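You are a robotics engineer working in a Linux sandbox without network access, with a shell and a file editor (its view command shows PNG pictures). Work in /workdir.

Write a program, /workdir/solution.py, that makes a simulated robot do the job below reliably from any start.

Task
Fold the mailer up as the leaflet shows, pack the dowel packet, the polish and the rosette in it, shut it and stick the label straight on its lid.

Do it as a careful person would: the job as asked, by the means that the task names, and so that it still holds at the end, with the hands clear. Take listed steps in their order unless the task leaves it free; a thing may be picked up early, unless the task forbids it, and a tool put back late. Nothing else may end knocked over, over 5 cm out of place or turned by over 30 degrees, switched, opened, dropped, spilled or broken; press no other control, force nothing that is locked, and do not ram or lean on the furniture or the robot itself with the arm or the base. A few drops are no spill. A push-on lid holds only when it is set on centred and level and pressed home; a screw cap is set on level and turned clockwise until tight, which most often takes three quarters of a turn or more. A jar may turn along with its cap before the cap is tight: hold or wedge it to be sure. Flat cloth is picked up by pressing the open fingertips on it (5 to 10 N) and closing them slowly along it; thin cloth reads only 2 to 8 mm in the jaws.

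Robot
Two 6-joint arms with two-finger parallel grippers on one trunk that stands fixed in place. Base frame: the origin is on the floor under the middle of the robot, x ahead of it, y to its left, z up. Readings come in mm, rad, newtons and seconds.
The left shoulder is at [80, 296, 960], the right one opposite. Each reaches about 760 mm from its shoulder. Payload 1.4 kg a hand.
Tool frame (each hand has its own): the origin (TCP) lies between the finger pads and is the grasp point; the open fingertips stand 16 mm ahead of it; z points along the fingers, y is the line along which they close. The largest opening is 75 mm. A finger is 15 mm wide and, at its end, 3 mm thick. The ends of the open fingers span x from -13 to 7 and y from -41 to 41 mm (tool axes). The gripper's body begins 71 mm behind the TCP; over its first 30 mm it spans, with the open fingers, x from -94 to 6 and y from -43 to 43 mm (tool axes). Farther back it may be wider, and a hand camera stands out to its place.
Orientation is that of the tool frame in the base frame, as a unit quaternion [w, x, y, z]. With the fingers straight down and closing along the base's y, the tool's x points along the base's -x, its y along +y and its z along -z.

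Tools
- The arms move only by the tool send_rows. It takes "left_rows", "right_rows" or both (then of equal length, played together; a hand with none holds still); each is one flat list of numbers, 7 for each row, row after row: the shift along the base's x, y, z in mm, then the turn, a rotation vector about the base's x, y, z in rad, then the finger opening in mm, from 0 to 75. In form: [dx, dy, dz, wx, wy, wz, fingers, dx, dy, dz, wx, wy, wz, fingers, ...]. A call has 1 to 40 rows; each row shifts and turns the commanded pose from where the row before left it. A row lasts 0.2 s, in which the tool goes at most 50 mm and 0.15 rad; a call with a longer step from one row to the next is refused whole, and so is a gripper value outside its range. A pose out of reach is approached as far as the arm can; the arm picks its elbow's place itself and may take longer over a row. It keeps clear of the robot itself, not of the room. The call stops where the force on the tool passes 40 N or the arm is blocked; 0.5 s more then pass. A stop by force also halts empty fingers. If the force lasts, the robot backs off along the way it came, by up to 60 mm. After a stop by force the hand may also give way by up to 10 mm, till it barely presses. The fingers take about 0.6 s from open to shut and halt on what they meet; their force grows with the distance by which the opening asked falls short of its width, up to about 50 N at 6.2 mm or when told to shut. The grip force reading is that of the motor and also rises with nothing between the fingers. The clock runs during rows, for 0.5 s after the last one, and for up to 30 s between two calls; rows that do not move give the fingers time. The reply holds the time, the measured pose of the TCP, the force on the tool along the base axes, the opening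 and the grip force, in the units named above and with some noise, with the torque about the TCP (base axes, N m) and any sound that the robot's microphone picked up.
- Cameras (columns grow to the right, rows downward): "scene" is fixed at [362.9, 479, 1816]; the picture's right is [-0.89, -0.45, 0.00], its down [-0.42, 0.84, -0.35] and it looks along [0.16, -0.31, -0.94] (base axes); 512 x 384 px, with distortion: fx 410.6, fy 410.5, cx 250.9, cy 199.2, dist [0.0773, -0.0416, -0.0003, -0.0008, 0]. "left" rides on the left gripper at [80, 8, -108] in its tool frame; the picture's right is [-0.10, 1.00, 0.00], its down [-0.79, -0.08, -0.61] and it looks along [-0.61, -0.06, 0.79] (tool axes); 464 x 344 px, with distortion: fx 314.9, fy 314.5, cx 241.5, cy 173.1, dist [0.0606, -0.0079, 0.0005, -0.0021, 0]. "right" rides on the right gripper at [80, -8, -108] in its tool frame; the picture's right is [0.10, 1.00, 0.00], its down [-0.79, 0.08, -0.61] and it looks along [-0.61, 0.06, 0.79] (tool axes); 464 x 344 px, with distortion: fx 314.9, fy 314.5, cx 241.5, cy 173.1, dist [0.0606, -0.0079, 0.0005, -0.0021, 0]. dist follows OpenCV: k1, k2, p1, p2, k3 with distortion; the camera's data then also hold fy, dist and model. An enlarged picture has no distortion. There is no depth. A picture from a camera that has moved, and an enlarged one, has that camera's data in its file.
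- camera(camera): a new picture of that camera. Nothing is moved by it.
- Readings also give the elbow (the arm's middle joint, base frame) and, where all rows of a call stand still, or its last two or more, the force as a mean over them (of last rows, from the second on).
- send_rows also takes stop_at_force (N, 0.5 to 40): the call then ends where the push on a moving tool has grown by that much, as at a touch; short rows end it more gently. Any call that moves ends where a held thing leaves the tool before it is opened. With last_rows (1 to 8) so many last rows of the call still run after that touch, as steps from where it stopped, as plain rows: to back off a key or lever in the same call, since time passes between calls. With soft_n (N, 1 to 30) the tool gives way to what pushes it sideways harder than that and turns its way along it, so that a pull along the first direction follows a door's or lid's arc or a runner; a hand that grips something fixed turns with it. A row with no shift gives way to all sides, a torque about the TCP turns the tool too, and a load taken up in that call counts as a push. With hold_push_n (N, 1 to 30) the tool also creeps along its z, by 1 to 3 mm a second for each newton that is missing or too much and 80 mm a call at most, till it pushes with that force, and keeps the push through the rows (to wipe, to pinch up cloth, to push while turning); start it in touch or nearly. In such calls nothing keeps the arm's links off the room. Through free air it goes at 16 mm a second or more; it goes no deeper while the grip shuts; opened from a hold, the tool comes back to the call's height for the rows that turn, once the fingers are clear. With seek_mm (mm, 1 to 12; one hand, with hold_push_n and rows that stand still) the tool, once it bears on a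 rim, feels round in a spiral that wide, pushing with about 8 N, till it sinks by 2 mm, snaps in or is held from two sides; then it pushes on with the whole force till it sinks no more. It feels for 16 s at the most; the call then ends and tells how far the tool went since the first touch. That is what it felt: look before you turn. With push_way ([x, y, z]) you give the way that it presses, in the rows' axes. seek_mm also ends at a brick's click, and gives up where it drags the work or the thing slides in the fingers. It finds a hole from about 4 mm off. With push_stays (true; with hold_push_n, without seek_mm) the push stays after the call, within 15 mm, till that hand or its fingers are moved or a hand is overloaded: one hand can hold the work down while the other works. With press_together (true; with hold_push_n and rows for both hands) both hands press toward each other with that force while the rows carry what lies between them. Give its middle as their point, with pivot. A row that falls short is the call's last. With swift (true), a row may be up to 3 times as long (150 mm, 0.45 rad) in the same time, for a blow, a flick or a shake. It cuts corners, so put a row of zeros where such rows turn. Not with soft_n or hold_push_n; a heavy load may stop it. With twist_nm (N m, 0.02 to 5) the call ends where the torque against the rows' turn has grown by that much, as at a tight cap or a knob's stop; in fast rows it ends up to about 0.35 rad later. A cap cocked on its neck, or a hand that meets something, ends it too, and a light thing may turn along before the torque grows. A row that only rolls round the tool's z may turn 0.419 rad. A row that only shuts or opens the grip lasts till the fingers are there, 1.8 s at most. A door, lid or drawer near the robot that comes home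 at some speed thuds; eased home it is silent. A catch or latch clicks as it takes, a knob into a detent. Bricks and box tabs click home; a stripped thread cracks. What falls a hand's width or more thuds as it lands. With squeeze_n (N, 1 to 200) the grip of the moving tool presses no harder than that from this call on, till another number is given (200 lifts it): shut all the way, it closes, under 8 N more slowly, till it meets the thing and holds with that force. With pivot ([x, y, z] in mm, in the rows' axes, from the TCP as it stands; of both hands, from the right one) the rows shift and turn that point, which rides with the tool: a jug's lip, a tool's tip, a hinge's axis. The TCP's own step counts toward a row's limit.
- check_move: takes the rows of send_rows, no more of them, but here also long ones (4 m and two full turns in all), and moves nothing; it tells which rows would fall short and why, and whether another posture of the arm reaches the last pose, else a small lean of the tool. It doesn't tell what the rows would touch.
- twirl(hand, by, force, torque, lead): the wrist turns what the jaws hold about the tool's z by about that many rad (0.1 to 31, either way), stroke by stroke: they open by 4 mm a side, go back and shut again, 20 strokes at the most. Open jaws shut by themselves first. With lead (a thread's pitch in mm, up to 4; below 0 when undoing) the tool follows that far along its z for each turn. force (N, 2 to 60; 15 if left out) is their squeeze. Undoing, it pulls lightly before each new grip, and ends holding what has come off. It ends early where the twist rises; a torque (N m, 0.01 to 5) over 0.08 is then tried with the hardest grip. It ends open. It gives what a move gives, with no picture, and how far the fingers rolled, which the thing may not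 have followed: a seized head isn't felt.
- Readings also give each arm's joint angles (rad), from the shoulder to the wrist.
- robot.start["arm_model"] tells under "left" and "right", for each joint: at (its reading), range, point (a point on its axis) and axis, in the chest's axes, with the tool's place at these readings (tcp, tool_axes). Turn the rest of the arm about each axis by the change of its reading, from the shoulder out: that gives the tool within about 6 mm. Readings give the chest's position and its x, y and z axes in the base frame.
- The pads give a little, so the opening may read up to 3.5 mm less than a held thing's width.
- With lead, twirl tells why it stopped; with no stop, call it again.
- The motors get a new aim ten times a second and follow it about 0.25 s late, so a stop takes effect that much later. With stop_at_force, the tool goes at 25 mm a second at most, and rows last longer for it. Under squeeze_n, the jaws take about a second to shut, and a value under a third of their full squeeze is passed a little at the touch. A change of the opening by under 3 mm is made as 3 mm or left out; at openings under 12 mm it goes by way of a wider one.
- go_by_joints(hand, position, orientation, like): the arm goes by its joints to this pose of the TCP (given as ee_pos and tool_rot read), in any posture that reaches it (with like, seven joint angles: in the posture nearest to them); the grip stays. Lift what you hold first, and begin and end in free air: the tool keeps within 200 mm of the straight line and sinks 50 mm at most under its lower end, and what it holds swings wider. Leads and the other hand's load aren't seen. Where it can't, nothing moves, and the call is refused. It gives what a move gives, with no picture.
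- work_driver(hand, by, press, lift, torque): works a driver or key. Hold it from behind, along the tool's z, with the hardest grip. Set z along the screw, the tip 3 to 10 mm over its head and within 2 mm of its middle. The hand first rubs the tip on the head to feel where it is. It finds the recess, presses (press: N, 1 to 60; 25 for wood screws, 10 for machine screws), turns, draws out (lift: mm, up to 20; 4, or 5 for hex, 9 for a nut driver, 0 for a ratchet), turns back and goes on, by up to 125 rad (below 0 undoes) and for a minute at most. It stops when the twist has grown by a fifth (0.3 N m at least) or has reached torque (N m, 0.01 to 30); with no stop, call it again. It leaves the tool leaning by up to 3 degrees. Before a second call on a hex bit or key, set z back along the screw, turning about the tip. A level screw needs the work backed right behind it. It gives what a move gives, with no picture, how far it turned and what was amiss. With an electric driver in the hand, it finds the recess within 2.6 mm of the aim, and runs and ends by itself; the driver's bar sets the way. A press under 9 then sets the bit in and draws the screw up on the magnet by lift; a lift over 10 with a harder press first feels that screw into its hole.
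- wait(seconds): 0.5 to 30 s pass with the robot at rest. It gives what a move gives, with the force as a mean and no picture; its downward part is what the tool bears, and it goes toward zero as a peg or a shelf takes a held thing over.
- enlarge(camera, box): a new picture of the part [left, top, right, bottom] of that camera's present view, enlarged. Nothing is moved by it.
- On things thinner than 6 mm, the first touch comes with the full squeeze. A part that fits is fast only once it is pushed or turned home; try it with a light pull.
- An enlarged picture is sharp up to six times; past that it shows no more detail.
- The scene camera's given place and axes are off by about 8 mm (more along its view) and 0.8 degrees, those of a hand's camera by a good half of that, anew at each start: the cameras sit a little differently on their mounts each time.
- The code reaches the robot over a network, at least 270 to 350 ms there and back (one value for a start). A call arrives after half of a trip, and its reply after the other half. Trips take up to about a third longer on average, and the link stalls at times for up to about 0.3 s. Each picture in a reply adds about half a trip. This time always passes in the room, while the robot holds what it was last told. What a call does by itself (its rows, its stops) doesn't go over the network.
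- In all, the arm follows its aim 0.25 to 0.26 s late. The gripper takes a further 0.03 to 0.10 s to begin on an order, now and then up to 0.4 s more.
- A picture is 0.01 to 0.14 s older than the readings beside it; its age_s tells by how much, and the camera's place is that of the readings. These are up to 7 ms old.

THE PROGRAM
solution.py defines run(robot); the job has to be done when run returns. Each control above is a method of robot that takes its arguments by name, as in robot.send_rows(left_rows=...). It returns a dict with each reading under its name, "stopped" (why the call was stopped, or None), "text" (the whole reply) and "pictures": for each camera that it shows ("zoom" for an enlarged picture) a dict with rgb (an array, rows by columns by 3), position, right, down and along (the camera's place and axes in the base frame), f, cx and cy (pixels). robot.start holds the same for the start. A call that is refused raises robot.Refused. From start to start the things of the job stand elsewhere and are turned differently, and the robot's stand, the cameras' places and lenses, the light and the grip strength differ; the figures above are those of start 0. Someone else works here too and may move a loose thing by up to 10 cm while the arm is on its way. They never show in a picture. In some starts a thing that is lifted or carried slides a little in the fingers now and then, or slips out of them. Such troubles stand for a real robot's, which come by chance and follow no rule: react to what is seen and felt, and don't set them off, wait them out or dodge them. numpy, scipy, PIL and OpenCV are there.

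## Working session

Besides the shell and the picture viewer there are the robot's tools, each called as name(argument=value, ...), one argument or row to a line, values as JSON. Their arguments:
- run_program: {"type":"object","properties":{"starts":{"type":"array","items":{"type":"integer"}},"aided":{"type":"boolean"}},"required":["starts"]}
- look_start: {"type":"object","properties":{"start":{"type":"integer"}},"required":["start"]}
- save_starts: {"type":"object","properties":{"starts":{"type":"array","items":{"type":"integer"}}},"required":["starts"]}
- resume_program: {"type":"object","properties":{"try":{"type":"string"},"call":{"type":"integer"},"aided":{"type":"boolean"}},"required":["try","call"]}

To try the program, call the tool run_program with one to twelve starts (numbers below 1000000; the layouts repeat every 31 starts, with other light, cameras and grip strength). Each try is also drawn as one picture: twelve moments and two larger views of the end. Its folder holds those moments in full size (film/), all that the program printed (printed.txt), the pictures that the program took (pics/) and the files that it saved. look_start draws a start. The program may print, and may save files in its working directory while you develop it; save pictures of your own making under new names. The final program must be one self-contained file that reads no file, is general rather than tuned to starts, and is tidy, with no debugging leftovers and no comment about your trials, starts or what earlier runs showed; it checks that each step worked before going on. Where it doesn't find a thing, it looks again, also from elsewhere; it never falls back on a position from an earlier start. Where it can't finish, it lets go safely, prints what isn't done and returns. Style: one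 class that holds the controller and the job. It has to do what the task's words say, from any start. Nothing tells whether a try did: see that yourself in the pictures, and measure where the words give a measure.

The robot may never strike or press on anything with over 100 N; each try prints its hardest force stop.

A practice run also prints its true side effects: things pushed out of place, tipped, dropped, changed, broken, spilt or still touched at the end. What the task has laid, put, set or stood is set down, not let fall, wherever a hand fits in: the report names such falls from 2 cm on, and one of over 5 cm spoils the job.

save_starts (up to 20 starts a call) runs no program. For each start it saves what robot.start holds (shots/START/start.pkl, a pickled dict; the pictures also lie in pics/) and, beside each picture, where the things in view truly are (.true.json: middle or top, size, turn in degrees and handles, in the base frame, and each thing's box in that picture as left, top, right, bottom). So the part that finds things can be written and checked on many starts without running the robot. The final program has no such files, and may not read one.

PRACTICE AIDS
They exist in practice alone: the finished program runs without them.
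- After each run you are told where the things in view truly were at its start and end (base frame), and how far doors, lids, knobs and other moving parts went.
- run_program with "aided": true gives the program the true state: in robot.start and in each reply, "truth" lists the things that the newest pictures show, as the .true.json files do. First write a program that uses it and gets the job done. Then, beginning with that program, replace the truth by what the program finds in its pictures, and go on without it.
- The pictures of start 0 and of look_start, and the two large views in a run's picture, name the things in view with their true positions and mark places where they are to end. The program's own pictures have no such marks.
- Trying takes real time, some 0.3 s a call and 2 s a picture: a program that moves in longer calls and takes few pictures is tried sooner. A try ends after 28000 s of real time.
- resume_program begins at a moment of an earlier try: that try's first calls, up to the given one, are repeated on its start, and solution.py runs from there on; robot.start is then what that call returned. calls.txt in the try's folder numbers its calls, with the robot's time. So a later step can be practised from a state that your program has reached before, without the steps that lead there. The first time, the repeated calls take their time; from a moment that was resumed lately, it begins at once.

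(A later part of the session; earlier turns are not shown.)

```bash
cd /workdir/dev; cat src/50_plan.py; cat wrap.py
```

```text
    # ---------------------------------------------------------------- planning

    def lay_out(self, angles, creases, script, choices, *holds):
        """All ways to work on some creases, one for each (drawback, settings), and all holds for the other hand.

        Ways in which the fingers come near card that these creases do not carry count as worse."""
        ways = [script(*settings) for _, *settings in choices]
        cards = [card_points({**angles, **s["folds"]}) for s in ways[0]]
        work = {key: np.array([[s[key] for s in way] for way in ways], float) for key in ("tip", "R", "opening", "force")}
        gap, carried = np.full(len(ways), 7.0), np.any([RIDES[name] for name in creases], 0)[SOURCE]
        for i, card in enumerate(cards):
            card = cKDTree(card[~carried & (card[:, 2] > 2 * CARD)])
            gap = np.minimum(gap, finger_gap(card, *(work[key][:, i] for key in ("tip", "R", "opening"))))
        cost = [choice[0] for choice in choices] + (7 - gap) ** 2
        return dict(work, settings=choices, ways=ways, cards=[cKDTree(card) for card in cards], hands=dict.fromkeys(SIDES, True),
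                    cost=cost - max(cost.min() - 5, 0), holds=holds and self.clear_of(holds, cards), unheld=0, weight=1, gap=gap)

    @staticmethod
    def presses(areas, height=CARD, count=12000):
        """Ways to press on one of some areas, each given by its x and y limits and its drawback; and their level."""
        rng = np.random.default_rng(1)
        opening = rng.choice((0.0, 36.0, 62.0), count)
        angles = rng.uniform((0, -58, -180), (360, 58, 180), (count, 3))
        angles[opening > 0, 2] = 0
        Rs = Rotation.from_euler("ZYZ", angles, degrees=True).as_matrix() @ DOWN
        area, half = np.array(areas, float)[rng.integers(len(areas), size=count)], np.abs(Rs[:, :2, 1].T * opening / 2).T
        low, high = np.sort(area[:, :4].reshape(-1, 2, 2)).transpose(2, 0, 1) + [half, -half]
        tips = np.c_[low + rng.random((count, 2)) * (high - low), height + sole(Rs)]
        holds = dict(tip=np.stack([tips, tips + 10 * Z - 35 * Rs[..., 2]], 1), R=np.stack([Rs, Rs], 1),
                     opening=np.c_[opening, opening], cost=np.abs(angles[:, 1]) / 15 + area[:, 4] + 2 * (opening == 0),
                     pressed=np.ones(count))
        return {key: value[(high >= low).all(1)] for key, value in holds.items()}, height + 6

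    @staticmethod
    def clamps(sides=(), front=False, lid=None):
        """Ways to hold finished walls, or a lid with this frame by an edge, between the jaws; and their level."""
        if lid:
            found = [(lid[0] @ vec(s * 66, y, CARD / 2) + lid[1], -85 * R[:, 2], R, abs(slope - 35) / 10 + (165 - y) / 10)
                     for s, y, slope, flip in product((1, -1), (145, 155, 165), range(15, 60, 10), (1, -1))
                     for R in [lid[0] @ tool_axes(vec(-s * cos(slope), -sin(slope), 0), flip * Z)] if R[2, 0] > 0 or y < 150]
        else:
            spots = [(vec(SIDES[side] * 89.7, y, 42), X) for side, y in product(sides, range(-30, 13, 6))]
            spots += [(vec(s * x, -51.6, 42), Y) for x in range(22, 65, 7) for s in (1, -1) if front]
            found = [(tip + up * Z, (28 - up) * Z - 40 * R[:, 2] * [1, 1, 0] if front else 25 * (Z - R[:, 2]), R,
                      abs(lean) / 20 + (up if front else 5))
                     for (tip, across), up, lean, flip in product(spots, (0, 4) if front else (0,), range(-60, 61, 5), (1, -1))
                     for R in [pusher(across, 0, lean, flip)]]
        tips, backs, Rs, costs = (np.array(part) for part in zip(*found))
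        return dict(tip=np.stack([tips, tips + backs], 1), R=np.stack([Rs, Rs], 1), opening=np.full((len(tips), 2), CLAMP),
                    cost=costs, pressed=0 * costs), 300 if lid else 60

    @staticmethod
    def props(count=12000):
        """Ways to stand the shut fingers against the back wall, so that they nudge the mailer ahead; and their level."""
        x, z, *angles = np.random.default_rng(1).uniform((-45, 30, -60, -65, -180), (45, 48, 10, 65, 180), (count, 5)).T
        Rs = Rotation.from_euler("XYZ", np.transpose(angles), degrees=True).as_matrix() @ DOWN
        corner = sole(turn(X, 90) @ Rs)
        tips = np.c_[x, 50 + corner, z]
        return dict(tip=np.stack([tips, tips + 14 * Y - 35 * Rs[..., 2]], 1), R=np.stack([Rs, Rs], 1),
                    opening=np.zeros((count, 2)), cost=np.abs(x) / 8 + corner / 4, pressed=np.zeros(count)), 58

    @staticmethod
    def clear_of(kinds, cards):
        """Those of some kinds of holds that keep clear of the card as it moves, and of all of it above their level."""
        swept, clear = cKDTree(np.unique(np.concatenate(cards).round(), axis=0)), []
        moving = [card[np.abs(card - cards[0]).max(1) > 1] for card in cards]
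        for holds, level in kinds:
            local = HAND[:, :3] + np.multiply.outer(holds["opening"][:, 0] / 2, HAND[:, 3])[..., None] * Y
            balls = holds["tip"][:, :, None] + (local @ holds["R"][:, 0].transpose(0, 2, 1))[:, None]
            gap = swept.query(balls, distance_upper_bound=80)[0] - CARD / 2 + TOUCH[:len(HAND)] - HAND[:, 4]
            avoided = cKDTree(np.concatenate(moving + [cards[0][cards[0][:, 2] > level]]))
            fingers = avoided.query(balls[:, :, :22], distance_upper_bound=40)[0] - HAND[:22, 4]
            k = np.flatnonzero((gap.min((1, 2)) > 4) & (fingers.min((1, 2)) > 5))[:1400]
            if holds["opening"][0, 0] == CLAMP:
                k = k[finger_gap(cKDTree(cards[0]), holds["tip"][k, 0], holds["R"][k, 0], CLAMP) > 5]
            clear.append({key: value[k] for key, value in holds.items()})
        holds = {key: np.concatenate([holds[key] for holds in clear]) for key in clear[0]}
        return dict(holds, foot=holds["tip"][:, 0], cards=[swept, swept])

    def footing(self, options, M, origin):
        """How far inside the table's edge each option bears on the table."""
        if "foot" not in options:
            return np.full(M.shape[:-2] + (len(options["tip"]),), np.inf)
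        return origin[..., :1] + M[..., 0, :] @ options["foot"].T - self.edge - 8

    def rate(self, hand, options, place, allowed=True):
        """The options that this hand can do at a place: their numbers, their room to spare and the arm's balls."""
        M, origin = box_frame(place)
        q, slack = self.solve(hand, origin + options["tip"] @ M.T, M @ options["R"])
        footing = self.footing(options, M, origin)
        k = np.flatnonzero((slack.min(1) > 0.07) & (footing > 3) & allowed)
        balls, spare = self.balls(hand, q[k], options["opening"][k]), np.minimum(80 * slack[k].min(1), footing[k])
        for i, card in enumerate(options["cards"]):
            spare = np.minimum(spare, self.gaps(balls[:, i], card, place, touch=TOUCH).min(1))
        return k[spare > 3], spare[spare > 3], balls[spare > 3]

    def choose(self, work, place):
        """The best hand, way and hold for a piece of work at a place, or None."""
        holds, best, (M, origin) = work["holds"], dict(score=-np.inf), box_frame(place)
        for hand, allowed in work["hands"].items():
            k, spare, balls = self.rate(hand, work, place, allowed)
            if len(k) and holds:
                j, free, others = self.rate(OTHER[hand], holds, place)
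                if not len(j):
                    continue
                first = np.argsort(holds["cost"][j] - np.minimum(free, 15))[:300]
                j, free, others = j[first], free[first], others[first]
                q = self.solve(OTHER[hand], origin + holds["tip"][j, 0] @ M.T, M @ holds["R"][j, 0])[0]
                give, hardest = self.pressing(OTHER[hand], q)
            merits = np.minimum(spare, 15) - work["cost"][k]
            for i in np.argsort(-merits)[:12]:
                plan = dict(settings=work["settings"][k[i]], hand=hand, way=work["ways"][k[i]], score=merits[i])
                if merits[i] <= best["score"]:
                    break
                if not holds:
                    best = plan
                    continue
                path = balls[i, work["unheld"]:]
                apart = np.minimum(gaps_between(others[:, 0], path).min(1) - 6, free)
                pressed = holds["pressed"][j]
                press = pressed * needed_press(holds["tip"][j, 0], holds["opening"][j, 0], work["tip"][k[i]], work["force"][k[i]])
                force = pressed * np.minimum(np.clip(1.7 * press, 15, 22), hardest)
                scores = merits[i] + np.minimum(apart, 15) - 15 - holds["cost"][j] - np.maximum(press - 0.55 * force, 0)
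                scores[(apart < 3) | (press > 1.1 * force)] = -np.inf
                for n in np.argsort(-scores)[:8]:
                    if scores[n] <= best["score"]:
                        break
                    hold = [stop(tip, holds["R"][j[n], 0], holds["opening"][j[n], 0]) for tip in holds["tip"][j[n]]]
                    # The robot keeps the arms clear of itself as they are commanded, not as they stand.
                    sunk = self.balls(OTHER[hand], q[n] + force[n] * give[n], 0.0)
                    if np.minimum(self.clearance(sunk) - RADII, gaps_between(sunk, path))[22:UPPER_ARM].min() > 0:
                        best = dict(plan, hold=hold, press=force[n], score=scores[n])
        return best if "way" in best else None

    def pressing(self, hand, q):
        """For many postures: how far the joints give for each newton that the tips press down, and the most they can press."""
        tips = self.balls(hand, q[:, None] + 1e-3 * np.eye(7, 6), 0.0)[:, :, 0]
        J = 1e3 * (tips[:, :6] - tips[:, 6:])
        give = -J[..., 2] / STIFFNESS
        return give, (MOST_LAG - 24) / np.linalg.norm((give[..., None] * J).sum(1), axis=1)

    def handles(self):
        """Grips by which the mailer can be slid: a wall between the jaws, a finger in a slot or, once it is shut, a push."""
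        angles, front = self.angles, self.angles["front wall"]
        if angles["lid"] + angles["back wall"] > 165:
            return [stop(22 * Z - push * (100.2, 58.6, 0), pusher(cross(push, Z), tilt, lean, flip), 60, force=push)
                    for push, (tilt, lean, flip) in
                    product((X, -X, Y, -Y), ((0, 0, 1), (25, 0, 1), (-25, 0, 1), (0, 40, 1), (0, 40, -1)))]
        tilts = [0] * int(front > 60) + [90 - front] * int(35 < front < 70)
        fronts = [stop(placed(angles, "front wall", vec(x, -95, CARD / 2)) + 8 * R[:, 2], R, CLAMP)
                  for tilt, flip, (x, lean) in product(tilts, (-1, 1), ((-30, 0), (30, 25), (-30, -25), (30, 45), (-30, -45)))
                  for R in [pusher(Y, tilt, lean, flip)]]
        slope = sum(angles[name] for name in ("back wall", "lid", "tuck"))
        tucks = [stop(placed(angles, "tuck", vec(-lean / 2, 236, CARD / 2)), pusher(Y, slope - 90, lean, flip), 48)
                 for lean, flip in product((0, 30, -30, 55, -55), (-1, 1))
                 if 55 < slope < 135 and not any(locked(angles, side) for side in SIDES)]
        sides = [stop(vec(s * 89.7, y, z), pusher(X, 0, lean, flip), CLAMP) for (y, z, lean, flip), (side, s) in
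                 product(((-14, 40, 40, -1), (-27, 40, 25, -1), (-12, 46, 25, 1), (0, 46, 30, 1)), SIDES.items())
                 if locked(angles, side)]
        slots = [stop((s * np.mean(SLOT[:2]) * X + flip * 31 * R[:, 1]) * [1, 1, 0] + sole(R, 60) * Z, R, 60, force=-(1.5 + way / 2) * Z)
                 for (way, tilt), flip, (side, s) in product(((-1, 9), (-1, 22), (1, 20)), (-1, 1), SIDES.items())
                 for R in [pusher(way * s * X, tilt, 0, flip)] if not locked(angles, side)]
        card = card_points(pushed_back(angles))
        raised = cKDTree(np.r_[card[card[:, 2] > 2 * CARD], [1e3 * Z]])
        return [grip for grip in fronts + sides + tucks + slots
                if (raised.query(grip["tip"] + HAND[22:, :3] @ grip["R"].T)[0] > HAND[22:, 4] + 6).all()
                and finger_gap(raised, grip["tip"], grip["R"], grip["opening"]) > 5]

    def routes(self):
        """All places to which the mailer can be slid, what that costs, and a function that gives the legs there."""
        axes = [self.place[i] + step * np.arange(np.floor((low - self.place[i]) / step), (high - self.place[i]) / step + 1)
                for i, (low, high, step) in enumerate([(self.edge - 20, 580, 15), (-130, 440, 15)])]
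        axes.append(self.place[2] + 7.5 * np.arange(48))
        cells = np.stack(np.meshgrid(*axes, indexing="ij"), -1)
        shape, cells = cells.shape[:3], cells.reshape(-1, 3)
        start = np.abs(cells - self.place).sum(1).argmin()
        Ms, origins = Rotation.from_euler("z", cells[:, 2:], degrees=True).as_matrix(), cells * [1, 1, 0] + TABLE * Z

        card = card_points(self.angles)
        balance = Ms[:, 0] @ card.mean(0) + origins[:, 0] - self.edge
        clearance = np.minimum(balance - 20, 30)
        rim = np.concatenate([PANELS[name]["rim"] @ R.T + t for name, (R, t) in panel_frames(self.angles).items()])
        for point in rim[np.unique(np.round(rim / 20), axis=0, return_index=True)[1]]:
            clearance = np.minimum(clearance, self.clearance(Ms @ point + origins, STAND[1 + (point[2] < 25)]) - 3)
        valid = np.flatnonzero(clearance >= min(10, clearance[start] - 2))

        def within_reach(hand, grip, some):
            tips, Rs = origins[some] + Ms[some] @ grip["tip"], Ms[some] @ grip["R"]
            q, slack = self.solve(hand, tips, Rs)
            slack = np.minimum(slack, self.solve(hand, tips - 45 * Rs[..., 2], Rs)[1])
            k = (slack > 0.13) & (tips[:, 0] > self.edge + 45) if grip["force"][2] else slack > 0.08
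            balls, some = self.balls(hand, q[k], grip["opening"]), some[k]
            wrist = (balls[:, len(HAND):][:, :3] - origins[some, None]) @ Ms[some]
            return some[(self.gaps(balls, touch=TOUCH).min(1) > 5) & (tree.query(wrist, distance_upper_bound=52)[0] > 52).all(1)]

        tree, edges, grips = cKDTree(card_points(pushed_back(self.angles))), [], self.handles()
        modes = [(hand, grips[i]) for i in self.rng.permutation(len(grips)) for hand in sorted(SIDES.keys() - self.carried)]
        modes = sorted(modes, key=lambda mode: -len(within_reach(*mode, np.array([start]))))[:28]
        if not modes:
            raise Failure("the mailer offers no hold by which to slide it")
        size, number = len(cells), np.arange(len(cells)).reshape(shape)
        for m, (hand, grip) in enumerate(modes, 1):
            here, push = within_reach(hand, grip, valid), Ms[start] @ grip["force"]
            usable, taking = np.isin(number.ravel(), here), 300 - 200 * push[2] + grip["tip"][2] / 2 + 60 * grip["R"][2, 2]
            edges += [(here, here + m * size, np.full(len(here), taking)), (here + m * size, here, np.ones(len(here)))]
            for step in product((-1, 0, 1), repeat=3):
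                if not any(step) or push[:2].any() and (step[2] or unit(vec(*step)) @ -push < 0.92):
                    continue
                there = np.roll(number, step, (0, 1, 2)).ravel()[here]
                ok = usable[there] & (np.abs(cells[there] - cells[here])[:, :2].max(1) < 16)
                weight = np.linalg.norm(np.multiply(step, (15, 15, 20))) * (1 + (30 - clearance[there[ok]]) / 10)
                edges.append((here[ok] + m * size, there[ok] + m * size, weight))
        a, b, weight = (np.concatenate(part) for part in zip(*edges))
        cost, previous = dijkstra(csr_matrix((weight, (a, b)), ((len(modes) + 1) * size,) * 2), indices=start,
                                  return_predecessors=True)
        k = np.flatnonzero(np.isfinite(cost[:size]) & (clearance > 14) & (balance > 50))

        def first_leg(i):
            nodes = [k[i]]
            if k[i] == start:
                return None
            while nodes[0] != start:
                nodes.insert(0, previous[nodes[0]])
            nodes = np.array(nodes[1:])
            end = np.flatnonzero(nodes < size)[0]
            path = cells[nodes[:end] % size]
            path[:, 2] = np.unwrap(path[:, 2], period=360)
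            return *modes[nodes[0] // size - 1], path

        return cells[k], cost[k] + 15 * (30 - clearance[k]), first_leg

    def merit(self, works, place, least):
        """How well a place suits the first piece of work and those that follow, as long as that can come to enough."""
        total, weights = 0, [work["weight"] * (1 if n else 3) for n, work in enumerate(works)]
        for n, work in enumerate(works):
            plan = total + 14 * sum(weights[n:]) > least and self.choose(work, place)
            worth = 10 + min(plan["score"], 8) / 2 + min(plan["score"], 0) if plan else -np.inf
            if n and worth < 1:
                break
            total += weights[n] * worth
        return total

    def best_place(self, works, places, costs):
        """The place that suits the first piece of work and as many of the next as can be, or None."""
        def reach(hand, options, allowed=True):
            few = np.flatnonzero(np.broadcast_to(allowed, len(options["tip"])))
            few = few[((np.arange(41 * (len(few) > 0)) + self.rng.random()) / 41 * len(few)).astype(int)]
            total, footing = 0, self.footing({key: options[key][few] for key in {"tip", "foot"} & set(options)}, Ms[going], origins[going])
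            for n, firm in zip(few, footing.T > 8):
                tips = origins[going, None] + options["tip"][n, 1::3] @ Ms[going].swapaxes(1, 2)
                Rs = Ms[going, None] @ options["R"][n, 1::3]
                free = firm & (self.clearance(tips - 100 * Rs[..., 2]) > 50).all(1)
                total += np.clip(free * self.solve(hand, tips, Rs)[1].min(1) - 0.05, 0, 0.2)
            return total

        pool = self.rng.permutation(len(places))[:2500]
        Ms = Rotation.from_euler("z", places[pool, 2:], degrees=True).as_matrix()
        origins, ease, going = places[pool] * [1, 1, 0] + TABLE * Z, -costs[pool] / 1500, np.ones(len(pool), bool)
        for work in works:
            best = np.zeros(len(pool))
            for hand, allowed in work["hands"].items():
                held = 2 * reach(OTHER[hand], work["holds"]) if work["holds"] else 2
                best[going] = np.maximum(best[going], np.minimum(reach(hand, work, allowed), held))
            going &= best > 0
            ease += work["weight"] * going * (2 + np.minimum(best, 2) / 2)
        tried, best, enough = [], (-np.inf, None), 9 * (2 * works[0]["weight"] + sum(work["weight"] for work in works))
        for i in pool[np.argsort(-ease)]:
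            if len(tried) >= (40 if best[0] > enough else 120):
                break
            if tried and distance(np.array(tried), places[i]).min() < 30:
                continue
            tried.append(places[i])
            total = self.merit(works, places[i], best[0] + costs[i] / 150) - costs[i] / 150
            for miss in ((7, 7, 4), (-7, 7, -4), (7, -7, -4), (-7, -7, 4)):
                total -= 5 * (total > best[0] and not self.choose(works[0], places[i] + miss))
            if total > best[0]:
                best = total, places[i]
        self.note("best", best[0], len(works), len(tried))
        return best[1]
import pickle,json,sys,os,time,traceback,glob,subprocess
from job import *
del run
def fmt(x):
    if isinstance(x,(np.ndarray,float,np.floating)): return np.round(x,1).tolist()
    return x
LOC={'mailer':(0,0),'mailer back wall':(0,78.2),'mailer front wall':(0,-77.8),'mailer lid':(0,154.4)}
for s_,n_ in((1,'right'),(-1,'left')):
    for k_,v_ in{'back ear':(112,76.7),'front ear':(112.2,-76.6),'inner wall':(178.8,0),'outer wall':(120,0),'wall top':(149.8,0),'lid wing':(101,155.4)}.items():LOC[f'mailer {n_} {k_}']=(s_*v_[0],v_[1])
def truepose(T):
    T=[t for t in T if t['name'] in LOC and t['centre'][2]<743]
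    a=np.array([complex(*LOC[t['name']]) for t in T]);b=np.array([complex(*t['centre'][:2]) for t in T])
    z=((b-b.mean())*np.conj(a-a.mean())).sum();z/=abs(z);o=b.mean()-z*a.mean();return vec(o.real,o.imag,np.degrees(np.angle(z)))
STD={'time','chest position','chest axes'}|{h+'_'+k for h in SIDES for k in('ee_pos','tool_rot','wrist_force','moment','gripper_width','grip_force','joint angles','elbow')}
def short(n): return ''.join(w[0] for w in n.split())
def pname(t): return t['name'][7:].replace('lid wing','wing').replace('lid tuck','tuck').replace('tuck flap','tuck')
def upgrade(s):
    for k,v in dict(away=['right','left'],corrected={h:0*Z for h in SIDES},best=dict(s.angles),tries=Counter(),clicks=0,latched=set(),clamped=None,packed={},carried={}).items(): s.__dict__.setdefault(k,v)
class Dev(MailerJob):
    def __init__(s,robot,resume=None):
        f=open('log.txt','w')
        if resume:
            s.__dict__.update(pickle.load(open(glob.glob(f'/workdir/runs/{resume[0]}*/st_{resume[1]}.pkl')[0],'rb')));s.robot=robot
            if s.feeder is None: s.feeder=np.zeros((0,3))
            s.map_room();upgrade(s)
            if 'friction' not in s.__dict__: s.friction={h:FRICTION.copy() for h in SIDES};s.doubt={h:np.diag(DOUBT**2) for h in SIDES}
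        else:
            s.n=0;s.truth={};s.fresh=[];super().__init__(robot);s.upd(robot.start)
        s.f=f;s.keep=True
    def upd(s,r):
        if r.get('truth'): s.fresh=[t['name'] for t in r['truth']]
        for t in r.get('truth') or []: s.truth[t['name']]=t
    def say(s,*a): print(f'[{s.n}]',*map(fmt,a),file=s.f,flush=True)
    note=say
    def mark(s,name=''):
        pickle.dump({k:v for k,v in s.__dict__.items() if k not in('robot','f','room','quorum')},open(f'st_{s.n}.pkl','wb'));s.say('MARK',name,'t',s.now['time'])
    def call(s,name,**k):
        if s.now['time']>getattr(s,'cap',1e9): raise TimeoutError('cap')
        if s.n%10==0 and len(glob.glob('/workdir/dev/dead/*'))>=getattr(s,'quorum',lambda t:99)(s.now['time']): raise TimeoutError('quorum')
        before={h:s.joints(h) for h in SIDES};r=super().call(name,**k);s.n+=1;s.upd(r)
        if name=='send_rows' and getattr(s,'verbose',0):
            for h in SIDES:
                if h+'_rows' in k:
                    D=lambda a:' '.join(f'{v:5.2f}' for v in np.degrees(a));q=s.joints(h);M,o=box_frame(s.place)
                    s.say(h[0],len(k[h+'_rows'])//7,'dq',D(q-before[h]),'| lag',D(s.command[h]-q),'| e',D(s.aim[h]-s.links(h)),'| w',D(s.friction[h]),(s.pose(h)[0]-s.goal(h)[0])@M)
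        if r.get('stopped'): s.say('STOPPED',r['stopped'])
        for l in r['text'].split('\n'):
            if name=='send_rows' and l.split(':')[0] not in STD and 'joints allow' not in l and 'mean force' not in l and 'stops so far' not in l and 'stopped in' not in l: s.say('TEXT',l[:300])
        return r
    def force(s,h): return np.array(s.now[h+"_wrist_force"],float)
    def look(s,hand=None,box=None):
        pic=super().look(hand,box)
        if s.keep:
            name=f"p{s.n:04d}{(hand or 's')[0]}"
            cv2.imwrite(name+'.png',pic['rgb'][:,:,::-1])
            d={k:v for k,v in pic.items() if k not in('rgb','warmth','light','hidden')}
            d.update(hidden=cv2.imencode('.png',pic['hidden'])[1],truth={n:s.truth[n] for n in s.fresh},place=s.place,angles=dict(s.angles),poses={h:(*s.pose(h),s.width(h),s.links(h)) for h in SIDES})
            pickle.dump(d,open(name+'.pic','wb'))
        return pic
    def tang(s):
        return ' '.join(short(pname(t))+'='+str(int(t['now'])) for t in s.truth.values() if t.get('now') and t['name'] in s.fresh)
    def take_truth(s):
        for t in s.truth.values():
            if 'now' in t and pname(t) in s.angles and t['name'] in s.fresh: s.angles[pname(t)]=float(t['now'])
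    def st(s,h,tag=''):
        p,R=s.pose(h);g,G=s.goal(h);M,o=box_frame(s.place)
        s.say(tag,h[0],'tipM',(p-o)@M,'err',(p-g)@M,'rerr',np.degrees(np.linalg.norm(log(R@G.T))),'F',s.force(h)@M,'g',s.width(h))
    def tq(s,h,tag=''):
        q=s.joints(h);p,R,pts,ax=s.forward(h,q);J=np.vstack([cross(ax,p-pts).T/1000,ax.T]);t=-J.T@np.r_[s.force(h),s.now[h+'_moment']];lag=s.command[h]-q
        s.say(tag,h[0],'lag',np.degrees(lag),'tq',np.round(t,2).tolist(),'K',(t/lag).round().tolist(),'F',s.force(h))
    def W(s,p,R=None,g=None,F=None):
        M,o=box_frame(s.place)
        return (None if p is None else o+M@vec(*p),None if R is None else M@R,g,None if F is None else M@vec(*F))
    def snap(s,name='',p=(0,0,20),w=420):
        pic=s.zoom(s.W(p)[0],w);t=s.truth.get('mailer inside');s.say(name,s.tang(),'| in',t and (t.get('top'),t['yaw']));return pic
    def spy(s,h):
        pic=s.look(h);tip=s.pose(h)[0];M=box_frame(s.place)[0]
        fit=max((s.fit_edges([pic],(16,10,6,3,2),(6,4),start=dict(place=s.place+M@vec(d,0,0),angles=s.angles)) for d in(-16,0,16)),key=lambda f:f['hit'].sum())
        eye,R=fit['cameras'][0];A=R@pic['R'].T@s.pose(h)[1];c=eye+R@((tip-pic['at'])@pic['R']);low=-np.sign(A[2,1])*(s.width(h)/2+1.5)*A[:,1]
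        s.say('spy',c+low,'yaw',wrap(heading(A[:,1]),180),fit['hit'].sum(),len(fit['hit']))
    def closeup(s,h):
        if getattr(s,'peeking',1): s.look(h,(170,110,310,215))
    def where(s,e): return [f.name for f in traceback.extract_tb(e.__traceback__)][1:]
    def go_on(s,first,last=99,cap=1e9,most=9):
        s.cap=s.now['time']+cap;s.most=most
        try:
            for name,step in list(s.steps().items())[first:last]:
                s.persist(step);s.mark('STEP '+name)
            s.park(*SIDES)
        except Exception:
            s.say(traceback.format_exc());open(f'/workdir/dev/dead/{os.getpid()}_{time.time()}','w')
            try: s.cap=1e9;s.quorum=lambda t:99;s.look()
            except Exception: pass
    def begin(s,name):
        super().begin(name)
        if name in getattr(s,'stop_before',()): raise TimeoutError('stop before '+name)
        if s.tries[name]>getattr(s,'most',9): raise TimeoutError('tries '+name)
        s.watching=name in getattr(s,'watched',())
    def watch(s):
        if getattr(s,'watching',0): s.peek('')
    def peek(s,tag='peek'):
        if getattr(s,'peeking',1): s.snap(tag,w=520,p=(0,30,30))
    def check(s,*outcomes):
        t=time.process_time();s.inspect(*outcomes);s.say('seen',s.place,' '.join(f'{short(n)}={a:.0f}' for n,a in s.angles.items() if abs(a)>.5),'| true',s.tang(),s.tplace(),round(time.process_time()-t,1))
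        if s.truth.get('mailer lid',{}).get('now',0)>65 and not s.packed: raise TimeoutError('lid overbent')
    def tplace(s):
        t=s.truth.get('mailer inside');m=s.truth.get('mailer');return t and (t.get('top') or t.get('centre'),t['yaw']),m and (m['centre'],m['yaw'])
def loadpic(f):
    d=pickle.load(open(f[:-4]+'.pic','rb'));d['rgb']=cv2.imread(f[:-4]+'.png')[:,:,::-1].copy();d['hidden']=cv2.imdecode(d['hidden'],0)
    rgb=cv2.GaussianBlur(d['rgb'].astype(np.float32),(0,0),.7);d['warmth']=1.25*rgb[...,0]-rgb[...,2];d['light']=100*np.log(rgb.mean(2)+20)
    return d
def loadstate(run,n):
    s=Dev.__new__(Dev);s.__dict__.update(pickle.load(open(glob.glob(f'/workdir/runs/{run}*/st_{n}.pkl')[0],'rb')));s.f=sys.stdout;upgrade(s);s.map_room();return s
```

```bash
cd /workdir/dev; cat k.sh l.sh; ./l.sh 102_start53 225 290 230
```

```text
#!/bin/sh
# short log: k.sh RUN FROM TO [width]
./l.sh $1 ${2:-0} ${3:-99999} ${4:-150} | grep -v "unmoved\|MARK done\|extra \[\| spy \| refine \| match \|^ \| touch \| loaded \| hold [lr] \| slid \| rubbed \| best \|Traceback\|^$\| plan \| dab "
#!/bin/sh
# usage: l.sh RUN FROM TO
for f in /workdir/runs/$1*; do
awk -F'[][]' -v a=${2:-0} -v b=${3:-99999} '$2>=a && $2<=b || $2==""' $f/log.txt | sed 's/[rl][bf]e=[0-9]* //g; s/fw=\(89\|90\) //g; s/[lr][wi][tw]=[0-9]* //g; s/[lr]ow=\(89\|90\) //g; s/rerr //; s/, /,/g' | cut -c1-${4:-200}
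done
[228] match 1 75.9 397.2 []
[228] seen [485.2,192.4,-23.0] fw=19 bw=85 l=15 | true low=0 (([491.0,199.0,743.0],-23.0),([490.0,195.0,741.0],-23.0)) 1.7
[228] MARK relocated t 797.8
[228] fold raise the front wall 6.2
[228] plan right (0.0,75,(45,45),0,-1) 6.2 [-133.6,2.2,7.6] [0.5,-0.5,-0.8] [-0.7,-0.7,-0.0] 0.0 22.0
[230] refine left [2.3,-1.1,-0.3] 70.7 93
[232] hold l tipM [-139.6,2.4,2.3] err [-6.1,0.3,-5.3] 2.7 F [2.7,-1.6,28.9] g 0.0
[235] refine right [2.4,-1.0,-2.1] 80.9 104
[238] [19] plan [0.  0.  0.1] extra [0. 0. 0.] r tipM [-75.1,-94.2,2.1] err [-0.1,-1.1,-0.5] 0.3 F [0.2,-1.3,1.4] g 0.0
[239] [26] plan [0.  0.4 0.9] extra [ 0.1  0.4 -0.3] r tipM [-74.5,-91.1,7.2] err [0.5,0.4,-1.9] 0.2 F [0.2,-0.8,-2.0] g 0.0
[240] [36] plan [0.  1.3 1.8] extra [-0.2 -0.6  0.6] r tipM [-73.6,-86.4,16.2] err [1.4,1.7,-1.5] 0.5 F [0.1,-0.4,-3.6] g 0.0
[241] STOPPED stopped in row 5 (right hand): the arm was blocked (hand on something outside); the commanded pose is now the measured one
[242] [47] plan [0.  2.3 2.2] extra [-0.7 -2.1  2. ] r tipM [-73.2,-87.1,18.0] err [0.6,-0.8,-1.1] 0.2 F [0.4,-1.0,-2.1] g 0.0
[243] STOPPED stopped in row 6 (right hand): the arm was blocked (hand on something outside); the commanded pose is now the measured one
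[244] [47] plan [0.  2.3 2.2] extra [-0.8 -1.9  2.2] r tipM [-72.7,-86.2,19.8] err [0.6,-1.7,-1.7] 0.4 F [1.1,0.2,-1.5] g 0.0
[245] peek bw=83 l=18 fw=40 low=-1 | in ([492.0,200.0,744.0],-22.0)
[249] MARK done t 867.2
[255] match 1 81.6 421.2 ['front wall']
[257] match 2 82.4 852.3 []
[257] seen [485.9,193.5,-22.6] fw=25 bw=85 l=15 | true row=0 t=-6 bw=83 l=18 fw=26 (([492.0,200.0,743.0],-22.0),([490.0,196.0,742.0],-22.0)) 5.4
[257] MARK raise the front wall t 886.3
[257] fold raise the front wall 7.0
[257] plan right (0.0,75,(45,45),0,-1) 7.0 [-133.6,2.2,7.6] [0.5,-0.5,-0.8] [-0.7,-0.7,-0.0] 0.0 22.0
[261] refine left [2.5,-0.9,-0.3] 68.1 94
[263] hold l tipM [-138.0,1.2,2.4] err [-4.5,-1.0,-5.3] 2.6 F [3.0,-2.2,28.2] g 0.0
[266] refine right [2.5,-1.4,-2.3] 75.4 96
[270] [25] plan [0.  0.  0.1] extra [0. 0. 0.] r tipM [-74.9,-92.2,8.2] err [0.1,-0.3,0.4] 0.4 F [0.0,-2.4,0.7] g 0.0
[271] [32] plan [0.  0.4 0.7] extra [ 0.1  0.3 -0.3] r tipM [-74.0,-92.0,8.8] err [1.0,-2.4,-5.8] 0.7 F [-0.4,-1.5,-1.8] g 0.0
[272] STOPPED stopped in row 5 (right hand): the arm was blocked (hand on something outside); the commanded pose is now the measured one
[273] [41] plan [0.  1.2 1.4] extra [-0.4 -0.8  1.1] r tipM [-73.1,-89.7,14.1] err [0.2,-0.4,-0.4] 0.1 F [-0.0,0.3,-0.5] g 0.0
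[274] STOPPED stopped in row 6 (right hand): the arm was blocked (hand on something outside); the commanded pose is now the measured one
[275] [41] plan [0.  1.2 1.4] extra [-0.8 -1.7  2.3] r tipM [-73.4,-89.4,17.2] err [0.0,-0.6,-0.5] 0.1 F [-0.5,0.2,-1.1] g 0.0
[276] STOPPED stopped in row 7 (right hand): the arm was blocked (hand on something outside); the commanded pose is now the measured one
[277] [52] plan [0.  2.4 1.9] extra [-0.9 -1.5  2.4] r tipM [-72.5,-84.8,23.5] err [1.0,-1.7,-1.6] 0.4 F [-0.3,0.2,-2.1] g 0.0
[278] STOPPED stopped in row 6 (right hand): the arm was blocked (hand on something outside); the commanded pose is now the measured one
[279] [52] plan [0.  2.4 1.9] extra [-1.1 -1.1  2.5] r tipM [-71.3,-83.3,25.4] err [0.7,-2.7,-2.5] 0.8 F [1.7,0.4,-1.1] g 0.0
[280] STOPPED stopped in row 6 (right hand): the arm was blocked (hand on something outside); the commanded pose is now the measured one
[281] [63] plan [0.  2.8 1.5] extra [-1.4 -0.9  2.5] r tipM [-70.6,-79.9,28.2] err [0.4,-1.6,-1.5] 0.4 F [0.9,-0.2,-2.5] g 0.0
[282] STOPPED stopped in row 6 (right hand): the arm was blocked (hand on something outside); the commanded pose is now the measured one
[283] [63] plan [0.  2.8 1.5] extra [-1.7 -0.1  2.5] r tipM [-71.2,-78.5,29.6] err [0.6,-2.2,-2.3] 0.7 F [0.4,-0.6,-2.4] g 0.0
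[284] peek bw=83 l=18 fw=49 low=-1 | in ([495.0,206.0,749.0],-20.0)
[288] MARK done t 986.7
[290] match 1 79.0 421.9 []
[290] seen [489.5,199.8,-20.3] fw=28 bw=85 l=15 | true (([495.0,206.0,743.0],-20.0),([494.0,202.0,742.0],-20.0)) 1.5
[290] MARK raise the front wall t 991.6
[290] fold raise the front wall 6.3
[290] plan right (0.0,75,(45,45),0,1) 6.3 [-133.6,2.2,7.6] [0.5,-0.5,-0.8] [-0.7,-0.7,-0.0] 0.0 22.0
  File "/workdir/dev/wrap.py",line 88,in go_on
    s.persist(step);s.mark('STEP '+name)
    ~~~~~~~~~^^^^^^
  File "/workdir/dev/job.py",line 2766,in persist
    if not step():
           ~~~~^^
  File "/workdir/dev/job.py",line 2628,in fold_tray
    return self.fold_once(self.next_folds)
           ~~~~~~~~~~~~~~^^^^^^^^^^^^^^^^^
  File "/workdir/dev/job.py",line 2614,in fold_once
    self.begin(name)
    ~~~~~~~~~~^^^^^^
  File "/workdir/dev/wrap.py",line 97,in begin
                                          ^^^^^^^^^^^^^^^^^^^^^^^^^^^^^^^^^
TimeoutError: tries raise the front wall
```

```bash
cd /workdir/dev; sed -n 1,476p src/10_head.py | sed -n 20,476p | cut -c1-190 | grep -v '^\s*$' | head -260
```

```text
TABLE = 740.0
CARD = 3.0
X, Y, Z = np.eye(3)
MIDDLE = np.array([450.0, 150.0, TABLE])
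# How far ahead the robot's stand reaches: for its hands, for raised card, and for flat card, which fits under its plate.
STAND = (182.0, 150.0, 110.0)
# Balls that cover that plate, as the cameras see it.
PLATE = np.array([(x, y, 845, 32) for x in (138, 100, 55, 10) for y in range(-400, 401, 25)], float)
SIDES = {"left": -1, "right": 1}
OTHER = {"left": "right", "right": "left"}
JOINTS = [0, 1, 3, 4, 5, 6]
TIP = np.array([-1.0, 0.0, 16.0])
DOWN = np.diag([-1.0, 1.0, -1.0])
FRICTION = np.radians([0.36, 1.45, 0.95, 0.85, 0.9, 0.78])
# Spread of the commanded pose (shift, turn) and of the joints' friction: at first, and what each move adds.
DOUBT = np.r_[[3.0] * 3, [0.008] * 3, 0.25 * FRICTION]
DRIFT = np.r_[[0.25] * 3, [0.0004] * 3, 0.015 * FRICTION]
DEADBAND = np.radians([0.05, 0.05, 0.07, 0.1, 0.1, 0.3])
PLAY = np.radians([0.2, 0.08, 0.05, 0.06, 0.1, 0.09])
STIFFNESS = np.array([80e3, 80e3, 80e3, 11e3, 11e3, 11e3])
# An arm counts as blocked if its command lies much farther off than this.
MOST_LAG = 134.0
# Spread of an arm's errors: joint zeros, foot shift and tilt, camera shift and turn, sag, link lengths.
ARM_ERRORS = np.r_[0.015, 0.03, 0.03, 0.04, 0.04, 0.05, [10.0] * 3, 0.006, 0.012, 0.005, [4.5] * 3, [0.007] * 3,
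                   0.002, 0.002, 0.01, [3.0] * 4]
ARM_USUAL = np.r_[np.zeros(10), -0.022, np.zeros(10), -5, 0, -2, -3]
# Balls that cover a hand, from the fingertips back: x, y, z from the tips, the finger they ride on, radius.
HAND = np.array([(x, s * y, z, s, r) for x, y, z, r in
                 [(0, 1, -5, 6), (-1, 2, -17, 7), (-13, 2, -20, 7), (-4, 5, -38, 10), (-24, 5, -40, 10),
                  (-7, 9, -60, 13), (-30, 9, -60, 13), (-50, 9, -66, 13),
                  (-10, 12, -80, 15), (-44, 12, -80, 15), (-78, 12, -82, 15)] for s in (-1, 1)]
                + [(x, y, -101, 0, 17) for x in (-9, -44, -78) for y in (-40, -14, 14, 40)]
                + [(-44, 0, -140, 0, 36), (-44, 0, -182, 0, 38), (8, 0, -135, 0, 14), (35, 0, -133, 0, 13),
                   (58, 0, -130, 0, 13), (84, 0, -127, 0, 26)], float)
# Points along the four edges of a finger, from the tip of its pad.
FINGER = np.array([(x, y, -back) for back in np.arange(0, 56, 1.5)
                   for x in (7, -7 - 0.75 * back) for y in (0, np.interp(back, (0, 2, 28, 58), (1.5, 3, 7, 19)))])
# Balls along the links: link, part of its length, offset toward the wrist's motor, radius.
ARM = [(2, 1.0, 64, 44), (2, 0.5, 14, 44), (1, 1.0, 0, 46), (1, 0.8, 0, 42), (1, 0.6, 0, 46), (1, 0.4, 0, 52),
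       (1, 0.2, 0, 54), (1, 0.0, 0, 56), (0, 0.6, 0, 60), (0, 0.25, 0, 60)]
RADII = np.r_[HAND[:, 4], [ball[3] for ball in ARM]]
UPPER_ARM = len(RADII) - 2
# How much nearer each ball may come to the card and the table while the fingers work on them.
TOUCH = np.r_[[60] * 6, [16] * 16, np.zeros(len(RADII) - 22)]
# The blank's right half: parent, a point on the hinge, the way out from the hinge, outline.
HALF_BLANK = {
    "base": (None, (0, -51.6), (0, 1), [(0, -51.6), (93.2, -51.6), (93.2, 51.6), (0, 51.6)]),
    "front wall": ("base", (0, -51.6), (0, -1),
                   [(0, -93), (5.2, -94.4), (9.1, -98.2), (10.5, -103.8), (89.7, -103.8), (89.7, -51.6), (0, -51.6)]),
    "back wall": ("base", (0, 51.6), (0, 1), [(0, 51.6), (89.7, 51.6), (89.7, 104.6), (0, 104.6)]),
    "lid": ("back wall", (0, 104.6), (0, 1), [(0, 104.6), (81.5, 104.6), (81.5, 204), (0, 204)]),
    "tuck": ("lid", (0, 204), (0, 1),
             [(0, 204), (77, 204), (77, 229.5), (75.6, 237), (70.7, 245.3), (63, 250.2), (55, 251.7), (0, 251.7)]),
    "front ear": ("front wall", (89.7, -72), (1, 0),
                  [(89.7, -101.8), (111, -100.4), (135.5, -85.8), (135.5, -58.3), (131.5, -54), (89.7, -54)]),
    "back ear": ("back wall", (89.7, 72), (1, 0),
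                 [(89.7, 54.7), (131.5, 54.7), (135.7, 58.5), (135.7, 86), (111, 100.6), (89.7, 102.3)]),
    "wing": ("lid", (81.5, 137), (1, 0), [(81.5, 107), (88.5, 108.3), (96.5, 112), (104.5, 118.5), (112, 127.5),
                                          (125.4, 149.5), (125.4, 182.5), (81.5, 197.5)]),
    "outer wall": ("base", (93.2, 0), (1, 0),
                   [(93.2, -51.6), (100, -52.6), (146.2, -52.6), (146.2, 52.4), (100, 52.4), (93.2, 51.6)]),
    "wall top": ("outer wall", (146.2, 0), (1, 0), [(146.2, -48.8), (153.15, -48.4), (153.15, 48.4), (146.2, 48.8)]),
    "inner wall": ("wall top", (153.15, 0), (1, 0), [(153.15, -48.4), (202, -45.7), (202, -9), (204.4, -8),
                                                     (204.4, 8), (202, 9), (202, 45.7), (153.15, 48.4)]),
}
# For some panels: the last one in their row, the row's length, and how far out it is pushed before and once it is upright.
ROWS = {"front wall": ("front wall", 52.2, 39, 39), "back wall": ("tuck", 200.1, 154, 80), "base": ("tuck", 303.3, 276, 276),
        "left outer wall": ("left inner wall", 108.8, 96, 84), "right outer wall": ("right inner wall", 108.8, 96, 84)}
LID_FLAPS = ("tuck", "left wing", "right wing")
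SLOT = (83.6, 88.0, 10.7)
# A crease gives way at this moment for each mm of its length, and keeps a share of the angle beyond its give.
CREASE, KEEPS, GIVE = 0.75, 0.64, 14.0
CLAMP = 26.0
BALANCE = np.array([0.0, 52.0, 0.0])
# The things to pack: length, width (0 if round), height.
THINGS = {"dowel packet": (56, 36, 20), "polish": (45, 0, 18), "rosette": (42, 0, 18)}
SPOTS = {"dowel packet": (0, -15), "polish": (39, 22), "rosette": (-39, 22)}
LABEL = (60.0, 80.0)
# Where the label's middle goes, and how far it stands out from the fingertips that hold it.
LABEL_SPOT = np.array([25.0, 2.0, 56.0])
OVERHANG = 66.0
FEEDER = (120.0, 118.0, 75.0)
# How an edge shows: against what is not card, against other card, or by the dashes of its cut flutes.
BARE, SHADE, FLUTES = range(3)
CELL = 4.0
GRID = np.stack(np.meshgrid(np.arange(120, 1000, CELL), np.arange(-680, 760, CELL), [TABLE], indexing="ij"), -1)[:, :, 0]
def vec(*a):
    return np.array(a, float)
def unit(v):
    return v / np.linalg.norm(v, axis=-1, keepdims=True)
def exp(v):
    return cv2.Rodrigues(np.asarray(v, float))[0]
def log(R):
    w = 0.5 * vec(R[2, 1] - R[1, 2], R[0, 2] - R[2, 0], R[1, 0] - R[0, 1])
    s, c = np.linalg.norm(w), 0.5 * (np.trace(R) - 1)
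    if s < 1e-4:
        return w if c > 0 else cv2.Rodrigues(R)[0].ravel()
    return w * np.arctan2(s, c) / s
def turn(axis, degrees):
    return exp(np.asarray(axis) * np.radians(degrees))
def cos(degrees):
    return np.cos(np.radians(degrees))
def sin(degrees):
    return np.sin(np.radians(degrees))
def heading(v):
    return np.degrees(np.arctan2(v[1], v[0]))
def wrap(degrees, period=360):
    return (degrees + period / 2) % period - period / 2
def cross(a, b):
    return np.stack([a[..., 1] * b[..., 2] - a[..., 2] * b[..., 1], a[..., 2] * b[..., 0] - a[..., 0] * b[..., 2],
                     a[..., 0] * b[..., 1] - a[..., 1] * b[..., 0]], -1)
def dot(a, b):
    return (a * b).sum(-1)
def tool_axes(along, across):
    """Axes of a hand whose fingers point one way and close as nearly as they can along another."""
    z = unit(np.asarray(along, float))
    y = unit(across - z * (z @ across))
    return np.array([cross(y, z), y, z]).T
def pusher(push, tilt, lean, flip):
    """Axes of a hand that closes along a level way; its tips tilt ahead along that way and lean to its left."""
    tilted = turn(cross(Z, push), -tilt)
    return tool_axes(tilted @ turn(push, lean) @ -Z, flip * tilted @ push)
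def grip_pose(foot, heading, lean):
    """Where the fingertips are, and the hand's axes, when it grips a thing that stands at a place."""
    R = turn(Z, heading) @ pusher(X, 0, lean, -1)
    return foot + 13 * Z + 6 * R[:, 2], R
def leaning(rng, most, count):
    """Random axes of a hand that points down or leans by up to so much."""
    angles = rng.uniform((0, 0, -180), (360, most, 180), (count, 3))
    return Rotation.from_euler("ZYZ", angles, degrees=True).as_matrix() @ DOWN
def levers(tcp, R, points, axes):
    """How far the hand's weight hangs out from the shoulder, the elbow and the wrist."""
    return cross(tcp + R @ vec(-40, 0, -120) - points[1:4], axes[1:4])[:, 2]
def line(a, b, step):
    """Postures along the straight way from one to another."""
    n = int(np.abs((b - a) * [1.3, 1.3, 1.1, 0.8, 0.8, 0.6]).max() / step) + 1
    return a + (b - a) * (np.arange(n)[:, None] + 1) / n
def camera_axes(pic):
    u, _, vt = np.linalg.svd(np.array([pic["right"], pic["down"], pic["along"]], float).T)
    return u @ vt
def pixel(d, pic):
    """Pixels of points given in the camera's own axes."""
    z = np.maximum(d[..., 2], 1.0)
    x, y = d[..., 0] / z, d[..., 1] / z
    k = pic.get("dist", np.zeros(5))
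    r2 = np.minimum(x * x + y * y, 2.0)
    m = 1 + k[0] * r2 + k[1] * r2 * r2
    return np.stack([pic["f"] * (x * m + 2 * k[2] * x * y + k[3] * (r2 + 2 * x * x)) + pic["cx"],
                     pic.get("fy", pic["f"]) * (y * m + k[2] * (r2 + 2 * y * y) + 2 * k[3] * x * y) + pic["cy"]], -1)
def project(points, pic):
    return pixel((points - pic["at"]) @ pic["R"], pic)
def rays(uv, pic):
    """Unit rays through pixels, in the base frame."""
    d = np.zeros(np.shape(uv)[:-1] + (3,)) + Z
    for _ in range(4):
        d[..., :2] += (uv - pixel(d, pic)) / pic["f"]
    return unit(d) @ pic["R"].T
def sample(image, uv, outside=0.0):
    return map_coordinates(image, np.moveaxis(uv[..., ::-1], -1, 0), order=1, cval=outside)
def on_plane(uv, pic, z):
    """Where the rays through pixels meet a level plane."""
    d = rays(np.asarray(uv, float), pic)
    return pic["at"] + d * ((z - pic["at"][2]) / np.minimum(d[..., 2], -1e-3))[..., None]
def blobs(mask):
    """Outlines of the separate parts of a mask."""
    found = cv2.findContours(mask.astype(np.uint8), cv2.RETR_EXTERNAL, cv2.CHAIN_APPROX_NONE)[0]
    return [contour[:, 0] for contour in found if len(contour) > 12]
def filled(shape, polygon):
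    return cv2.fillPoly(np.zeros(shape, np.uint8), [np.round(polygon).astype(np.int32)], 1) > 0
def hull(points):
    return cv2.convexHull(np.asarray(points, np.float32))[:, 0]
def block(middle, size, yaw=0.0):
    """Points through a box, or a disc if it has no width, that stands at a place on the table."""
    length, width, height = size
    if width:
        plan = np.array(list(product(*(np.linspace(-a / 2, a / 2, int(a / 10) + 2) for a in (length, width)))))
    else:
        plan = np.array([(r * cos(a), r * sin(a)) for r in (length / 5, length / 2) for a in range(0, 360, 20)])
    points = [np.c_[plan, np.full(len(plan), z)] for z in np.linspace(0, height, int(height / 12) + 2)]
    return np.concatenate(points) @ turn(Z, yaw).T + vec(middle[0], middle[1], TABLE)
def disc(radius):
    return cv2.getStructuringElement(cv2.MORPH_ELLIPSE, (2 * radius + 1,) * 2)
def blank_panels():
    """Each panel's hinge, its map (4 pixels a mm), and points over its face and along its rim."""
    panels = {}
    for part, (parent, hinge, way, outline) in HALF_BLANK.items():
        outline = np.array(outline, float)
        if way[0] == 0:
            layouts = [(part, parent, 1, np.r_[outline, outline[::-1] * [-1, 1]])]
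        else:
            layouts = [(f"{side} {part}", parent if parent in panels else f"{side} {parent}", s, outline[::s] * [s, 1])
                       for side, s in SIDES.items()]
        for name, mother, s, polygon in layouts:
            polygon = polygon[(polygon[:, 0] != 0) | (part == "front wall") & (polygon[:, 1] < -60)]
            loops = [polygon] + [vec((a, -SLOT[2]), (a, SLOT[2]), (b, SLOT[2]), (b, -SLOT[2]))
                                 for a, b in (SLOT[:2], (-SLOT[1], -SLOT[0])) if part == "base"]
            rim, normals = [], []
            for loop in loops:
                for a, b in zip(loop, np.roll(loop, -1, 0)):
                    length = np.linalg.norm(b - a)
                    count = int((length - 1) / 4)
                    for u in (np.arange(count) + 0.5) / max(count, 1):
                        rim.append([*(a + (b - a) * (1.5 + u * (length - 3)) / length), CARD / 2])
                        normals.append([(b - a)[1] / length, (a - b)[0] / length, 0])
            corner = polygon.min(0) - 1
            image = np.zeros((4 * (np.ptp(polygon, axis=0) + 2)).astype(int)[::-1], np.uint8)
            cv2.fillPoly(image, [np.round(4 * (loop - corner)).astype(np.int32) for loop in loops], 1)
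            face = np.argwhere(image[14::28, 14::28])[:, ::-1] * 7 + 3.5 + corner
            out = vec(s * way[0], way[1], 0)
            panels[name] = dict(parent=mother, hinge=vec(s * hinge[0], hinge[1], CARD / 2), out=out, axis=cross(out, Z),
                                corner=corner, map=image, rim=np.array(rim), normals=np.array(normals),
                                points=np.r_[rim, np.c_[face, np.full(len(face), CARD / 2)]],
                                chain=[name] + (panels[mother]["chain"] if mother else []))
            reach = (polygon - panels[name]["hinge"][:2]) @ out[:2]
            panels[name]["moment"] = CREASE * np.ptp(polygon[reach < 1] @ cross(out, Z)[:2])
    return panels
def over(name, points):
    """Which points, given in the flat blank's frame, lie over or under a panel."""
    panel = PANELS[name]
    size = np.array(panel["map"].shape[::-1])
    u, v = np.clip(4 * (points[:, :2] - panel["corner"]) + 0.5, 0, size - 1).astype(int).T
    return panel["map"][v, u] > 0
PANELS = blank_panels()
NAMES = list(PANELS)
# All points along the panels' rims: their panels, their ways out, and which lie on a cut, not on a crease.
RIM, OUTWARD = (np.concatenate([PANELS[name][key] for name in NAMES]) for key in ("rim", "normals"))
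OWNER = np.repeat(np.arange(len(NAMES)), [len(PANELS[name]["rim"]) for name in NAMES])
CUT = ~np.any([over(name, RIM + 0.7 * OUTWARD) for name in NAMES], 0)
# The panel of each of the card's points.
SOURCE = np.repeat(np.arange(len(NAMES)), [len(PANELS[name]["points"]) for name in NAMES])
# For each crease, the panels that it carries.
RIDES = {name: np.array([name in PANELS[other]["chain"] for other in NAMES]) for name in NAMES}
def panel_frames(angles):
    """For each panel, the turn and shift that take it from the flat blank to its folded place."""
    frames = {}
    for name, panel in PANELS.items():
        R, t = frames.get(panel["parent"], (np.eye(3), 0 * Z))
        folded = R @ turn(panel["axis"], angles.get(name, 0))
        frames[name] = folded, t + (R - folded) @ panel["hinge"]
    return frames
def card_points(angles):
    return np.concatenate([PANELS[name]["points"] @ R.T + t for name, (R, t) in panel_frames(angles).items()])
def placed(angles, name, point):
    """Where a point of a panel, given in the flat blank's frame, has got to."""
    R, t = panel_frames(angles)[name]
    return R @ point + t
def touching(angles, name, point, R, lead):
    """Where a pad's tip is when its finger touches a panel's face near a point on it, and the way that it pushes.
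    The finger is the one on the side of the tool's y given by lead; with lead 0 the fingers are shut."""
    (axes, shift), face = panel_frames(angles)[name], -1 if point[2] else 1
    finger = np.concatenate([FINGER * [1, side, 1] for side in ([lead] if lead else [1, -1])]) @ R.T @ axes
    depth = (face * finger[over(name, finger + point), 2]).max(initial=0)
    return axes @ (point - face * depth * Z) + shift, face * axes[:, 2]
def sole(R, opening=0.0):
    """How far the fingers' lowest corner lies below the middle of their tips, for one or many sets of axes."""
    return -(np.concatenate([FINGER * [1, s, 1] + s * opening / 2 * Y for s in (1, -1)]) @ R[..., 2, :].T).min(0)
def finger_gap(card, tips, Rs, openings):
    """How near the fingers come to a tree of the card's points, up to 7 mm, in one or many poses."""
    local = np.concatenate([FINGER * [1, s, 1] + np.multiply.outer(openings, [s * Y / 2]) for s in (1, -1)], -2)
    return card.query(tips[..., None, :] + local @ Rs.swapaxes(-1, -2), distance_upper_bound=7)[0].min(-1, initial=7)
```

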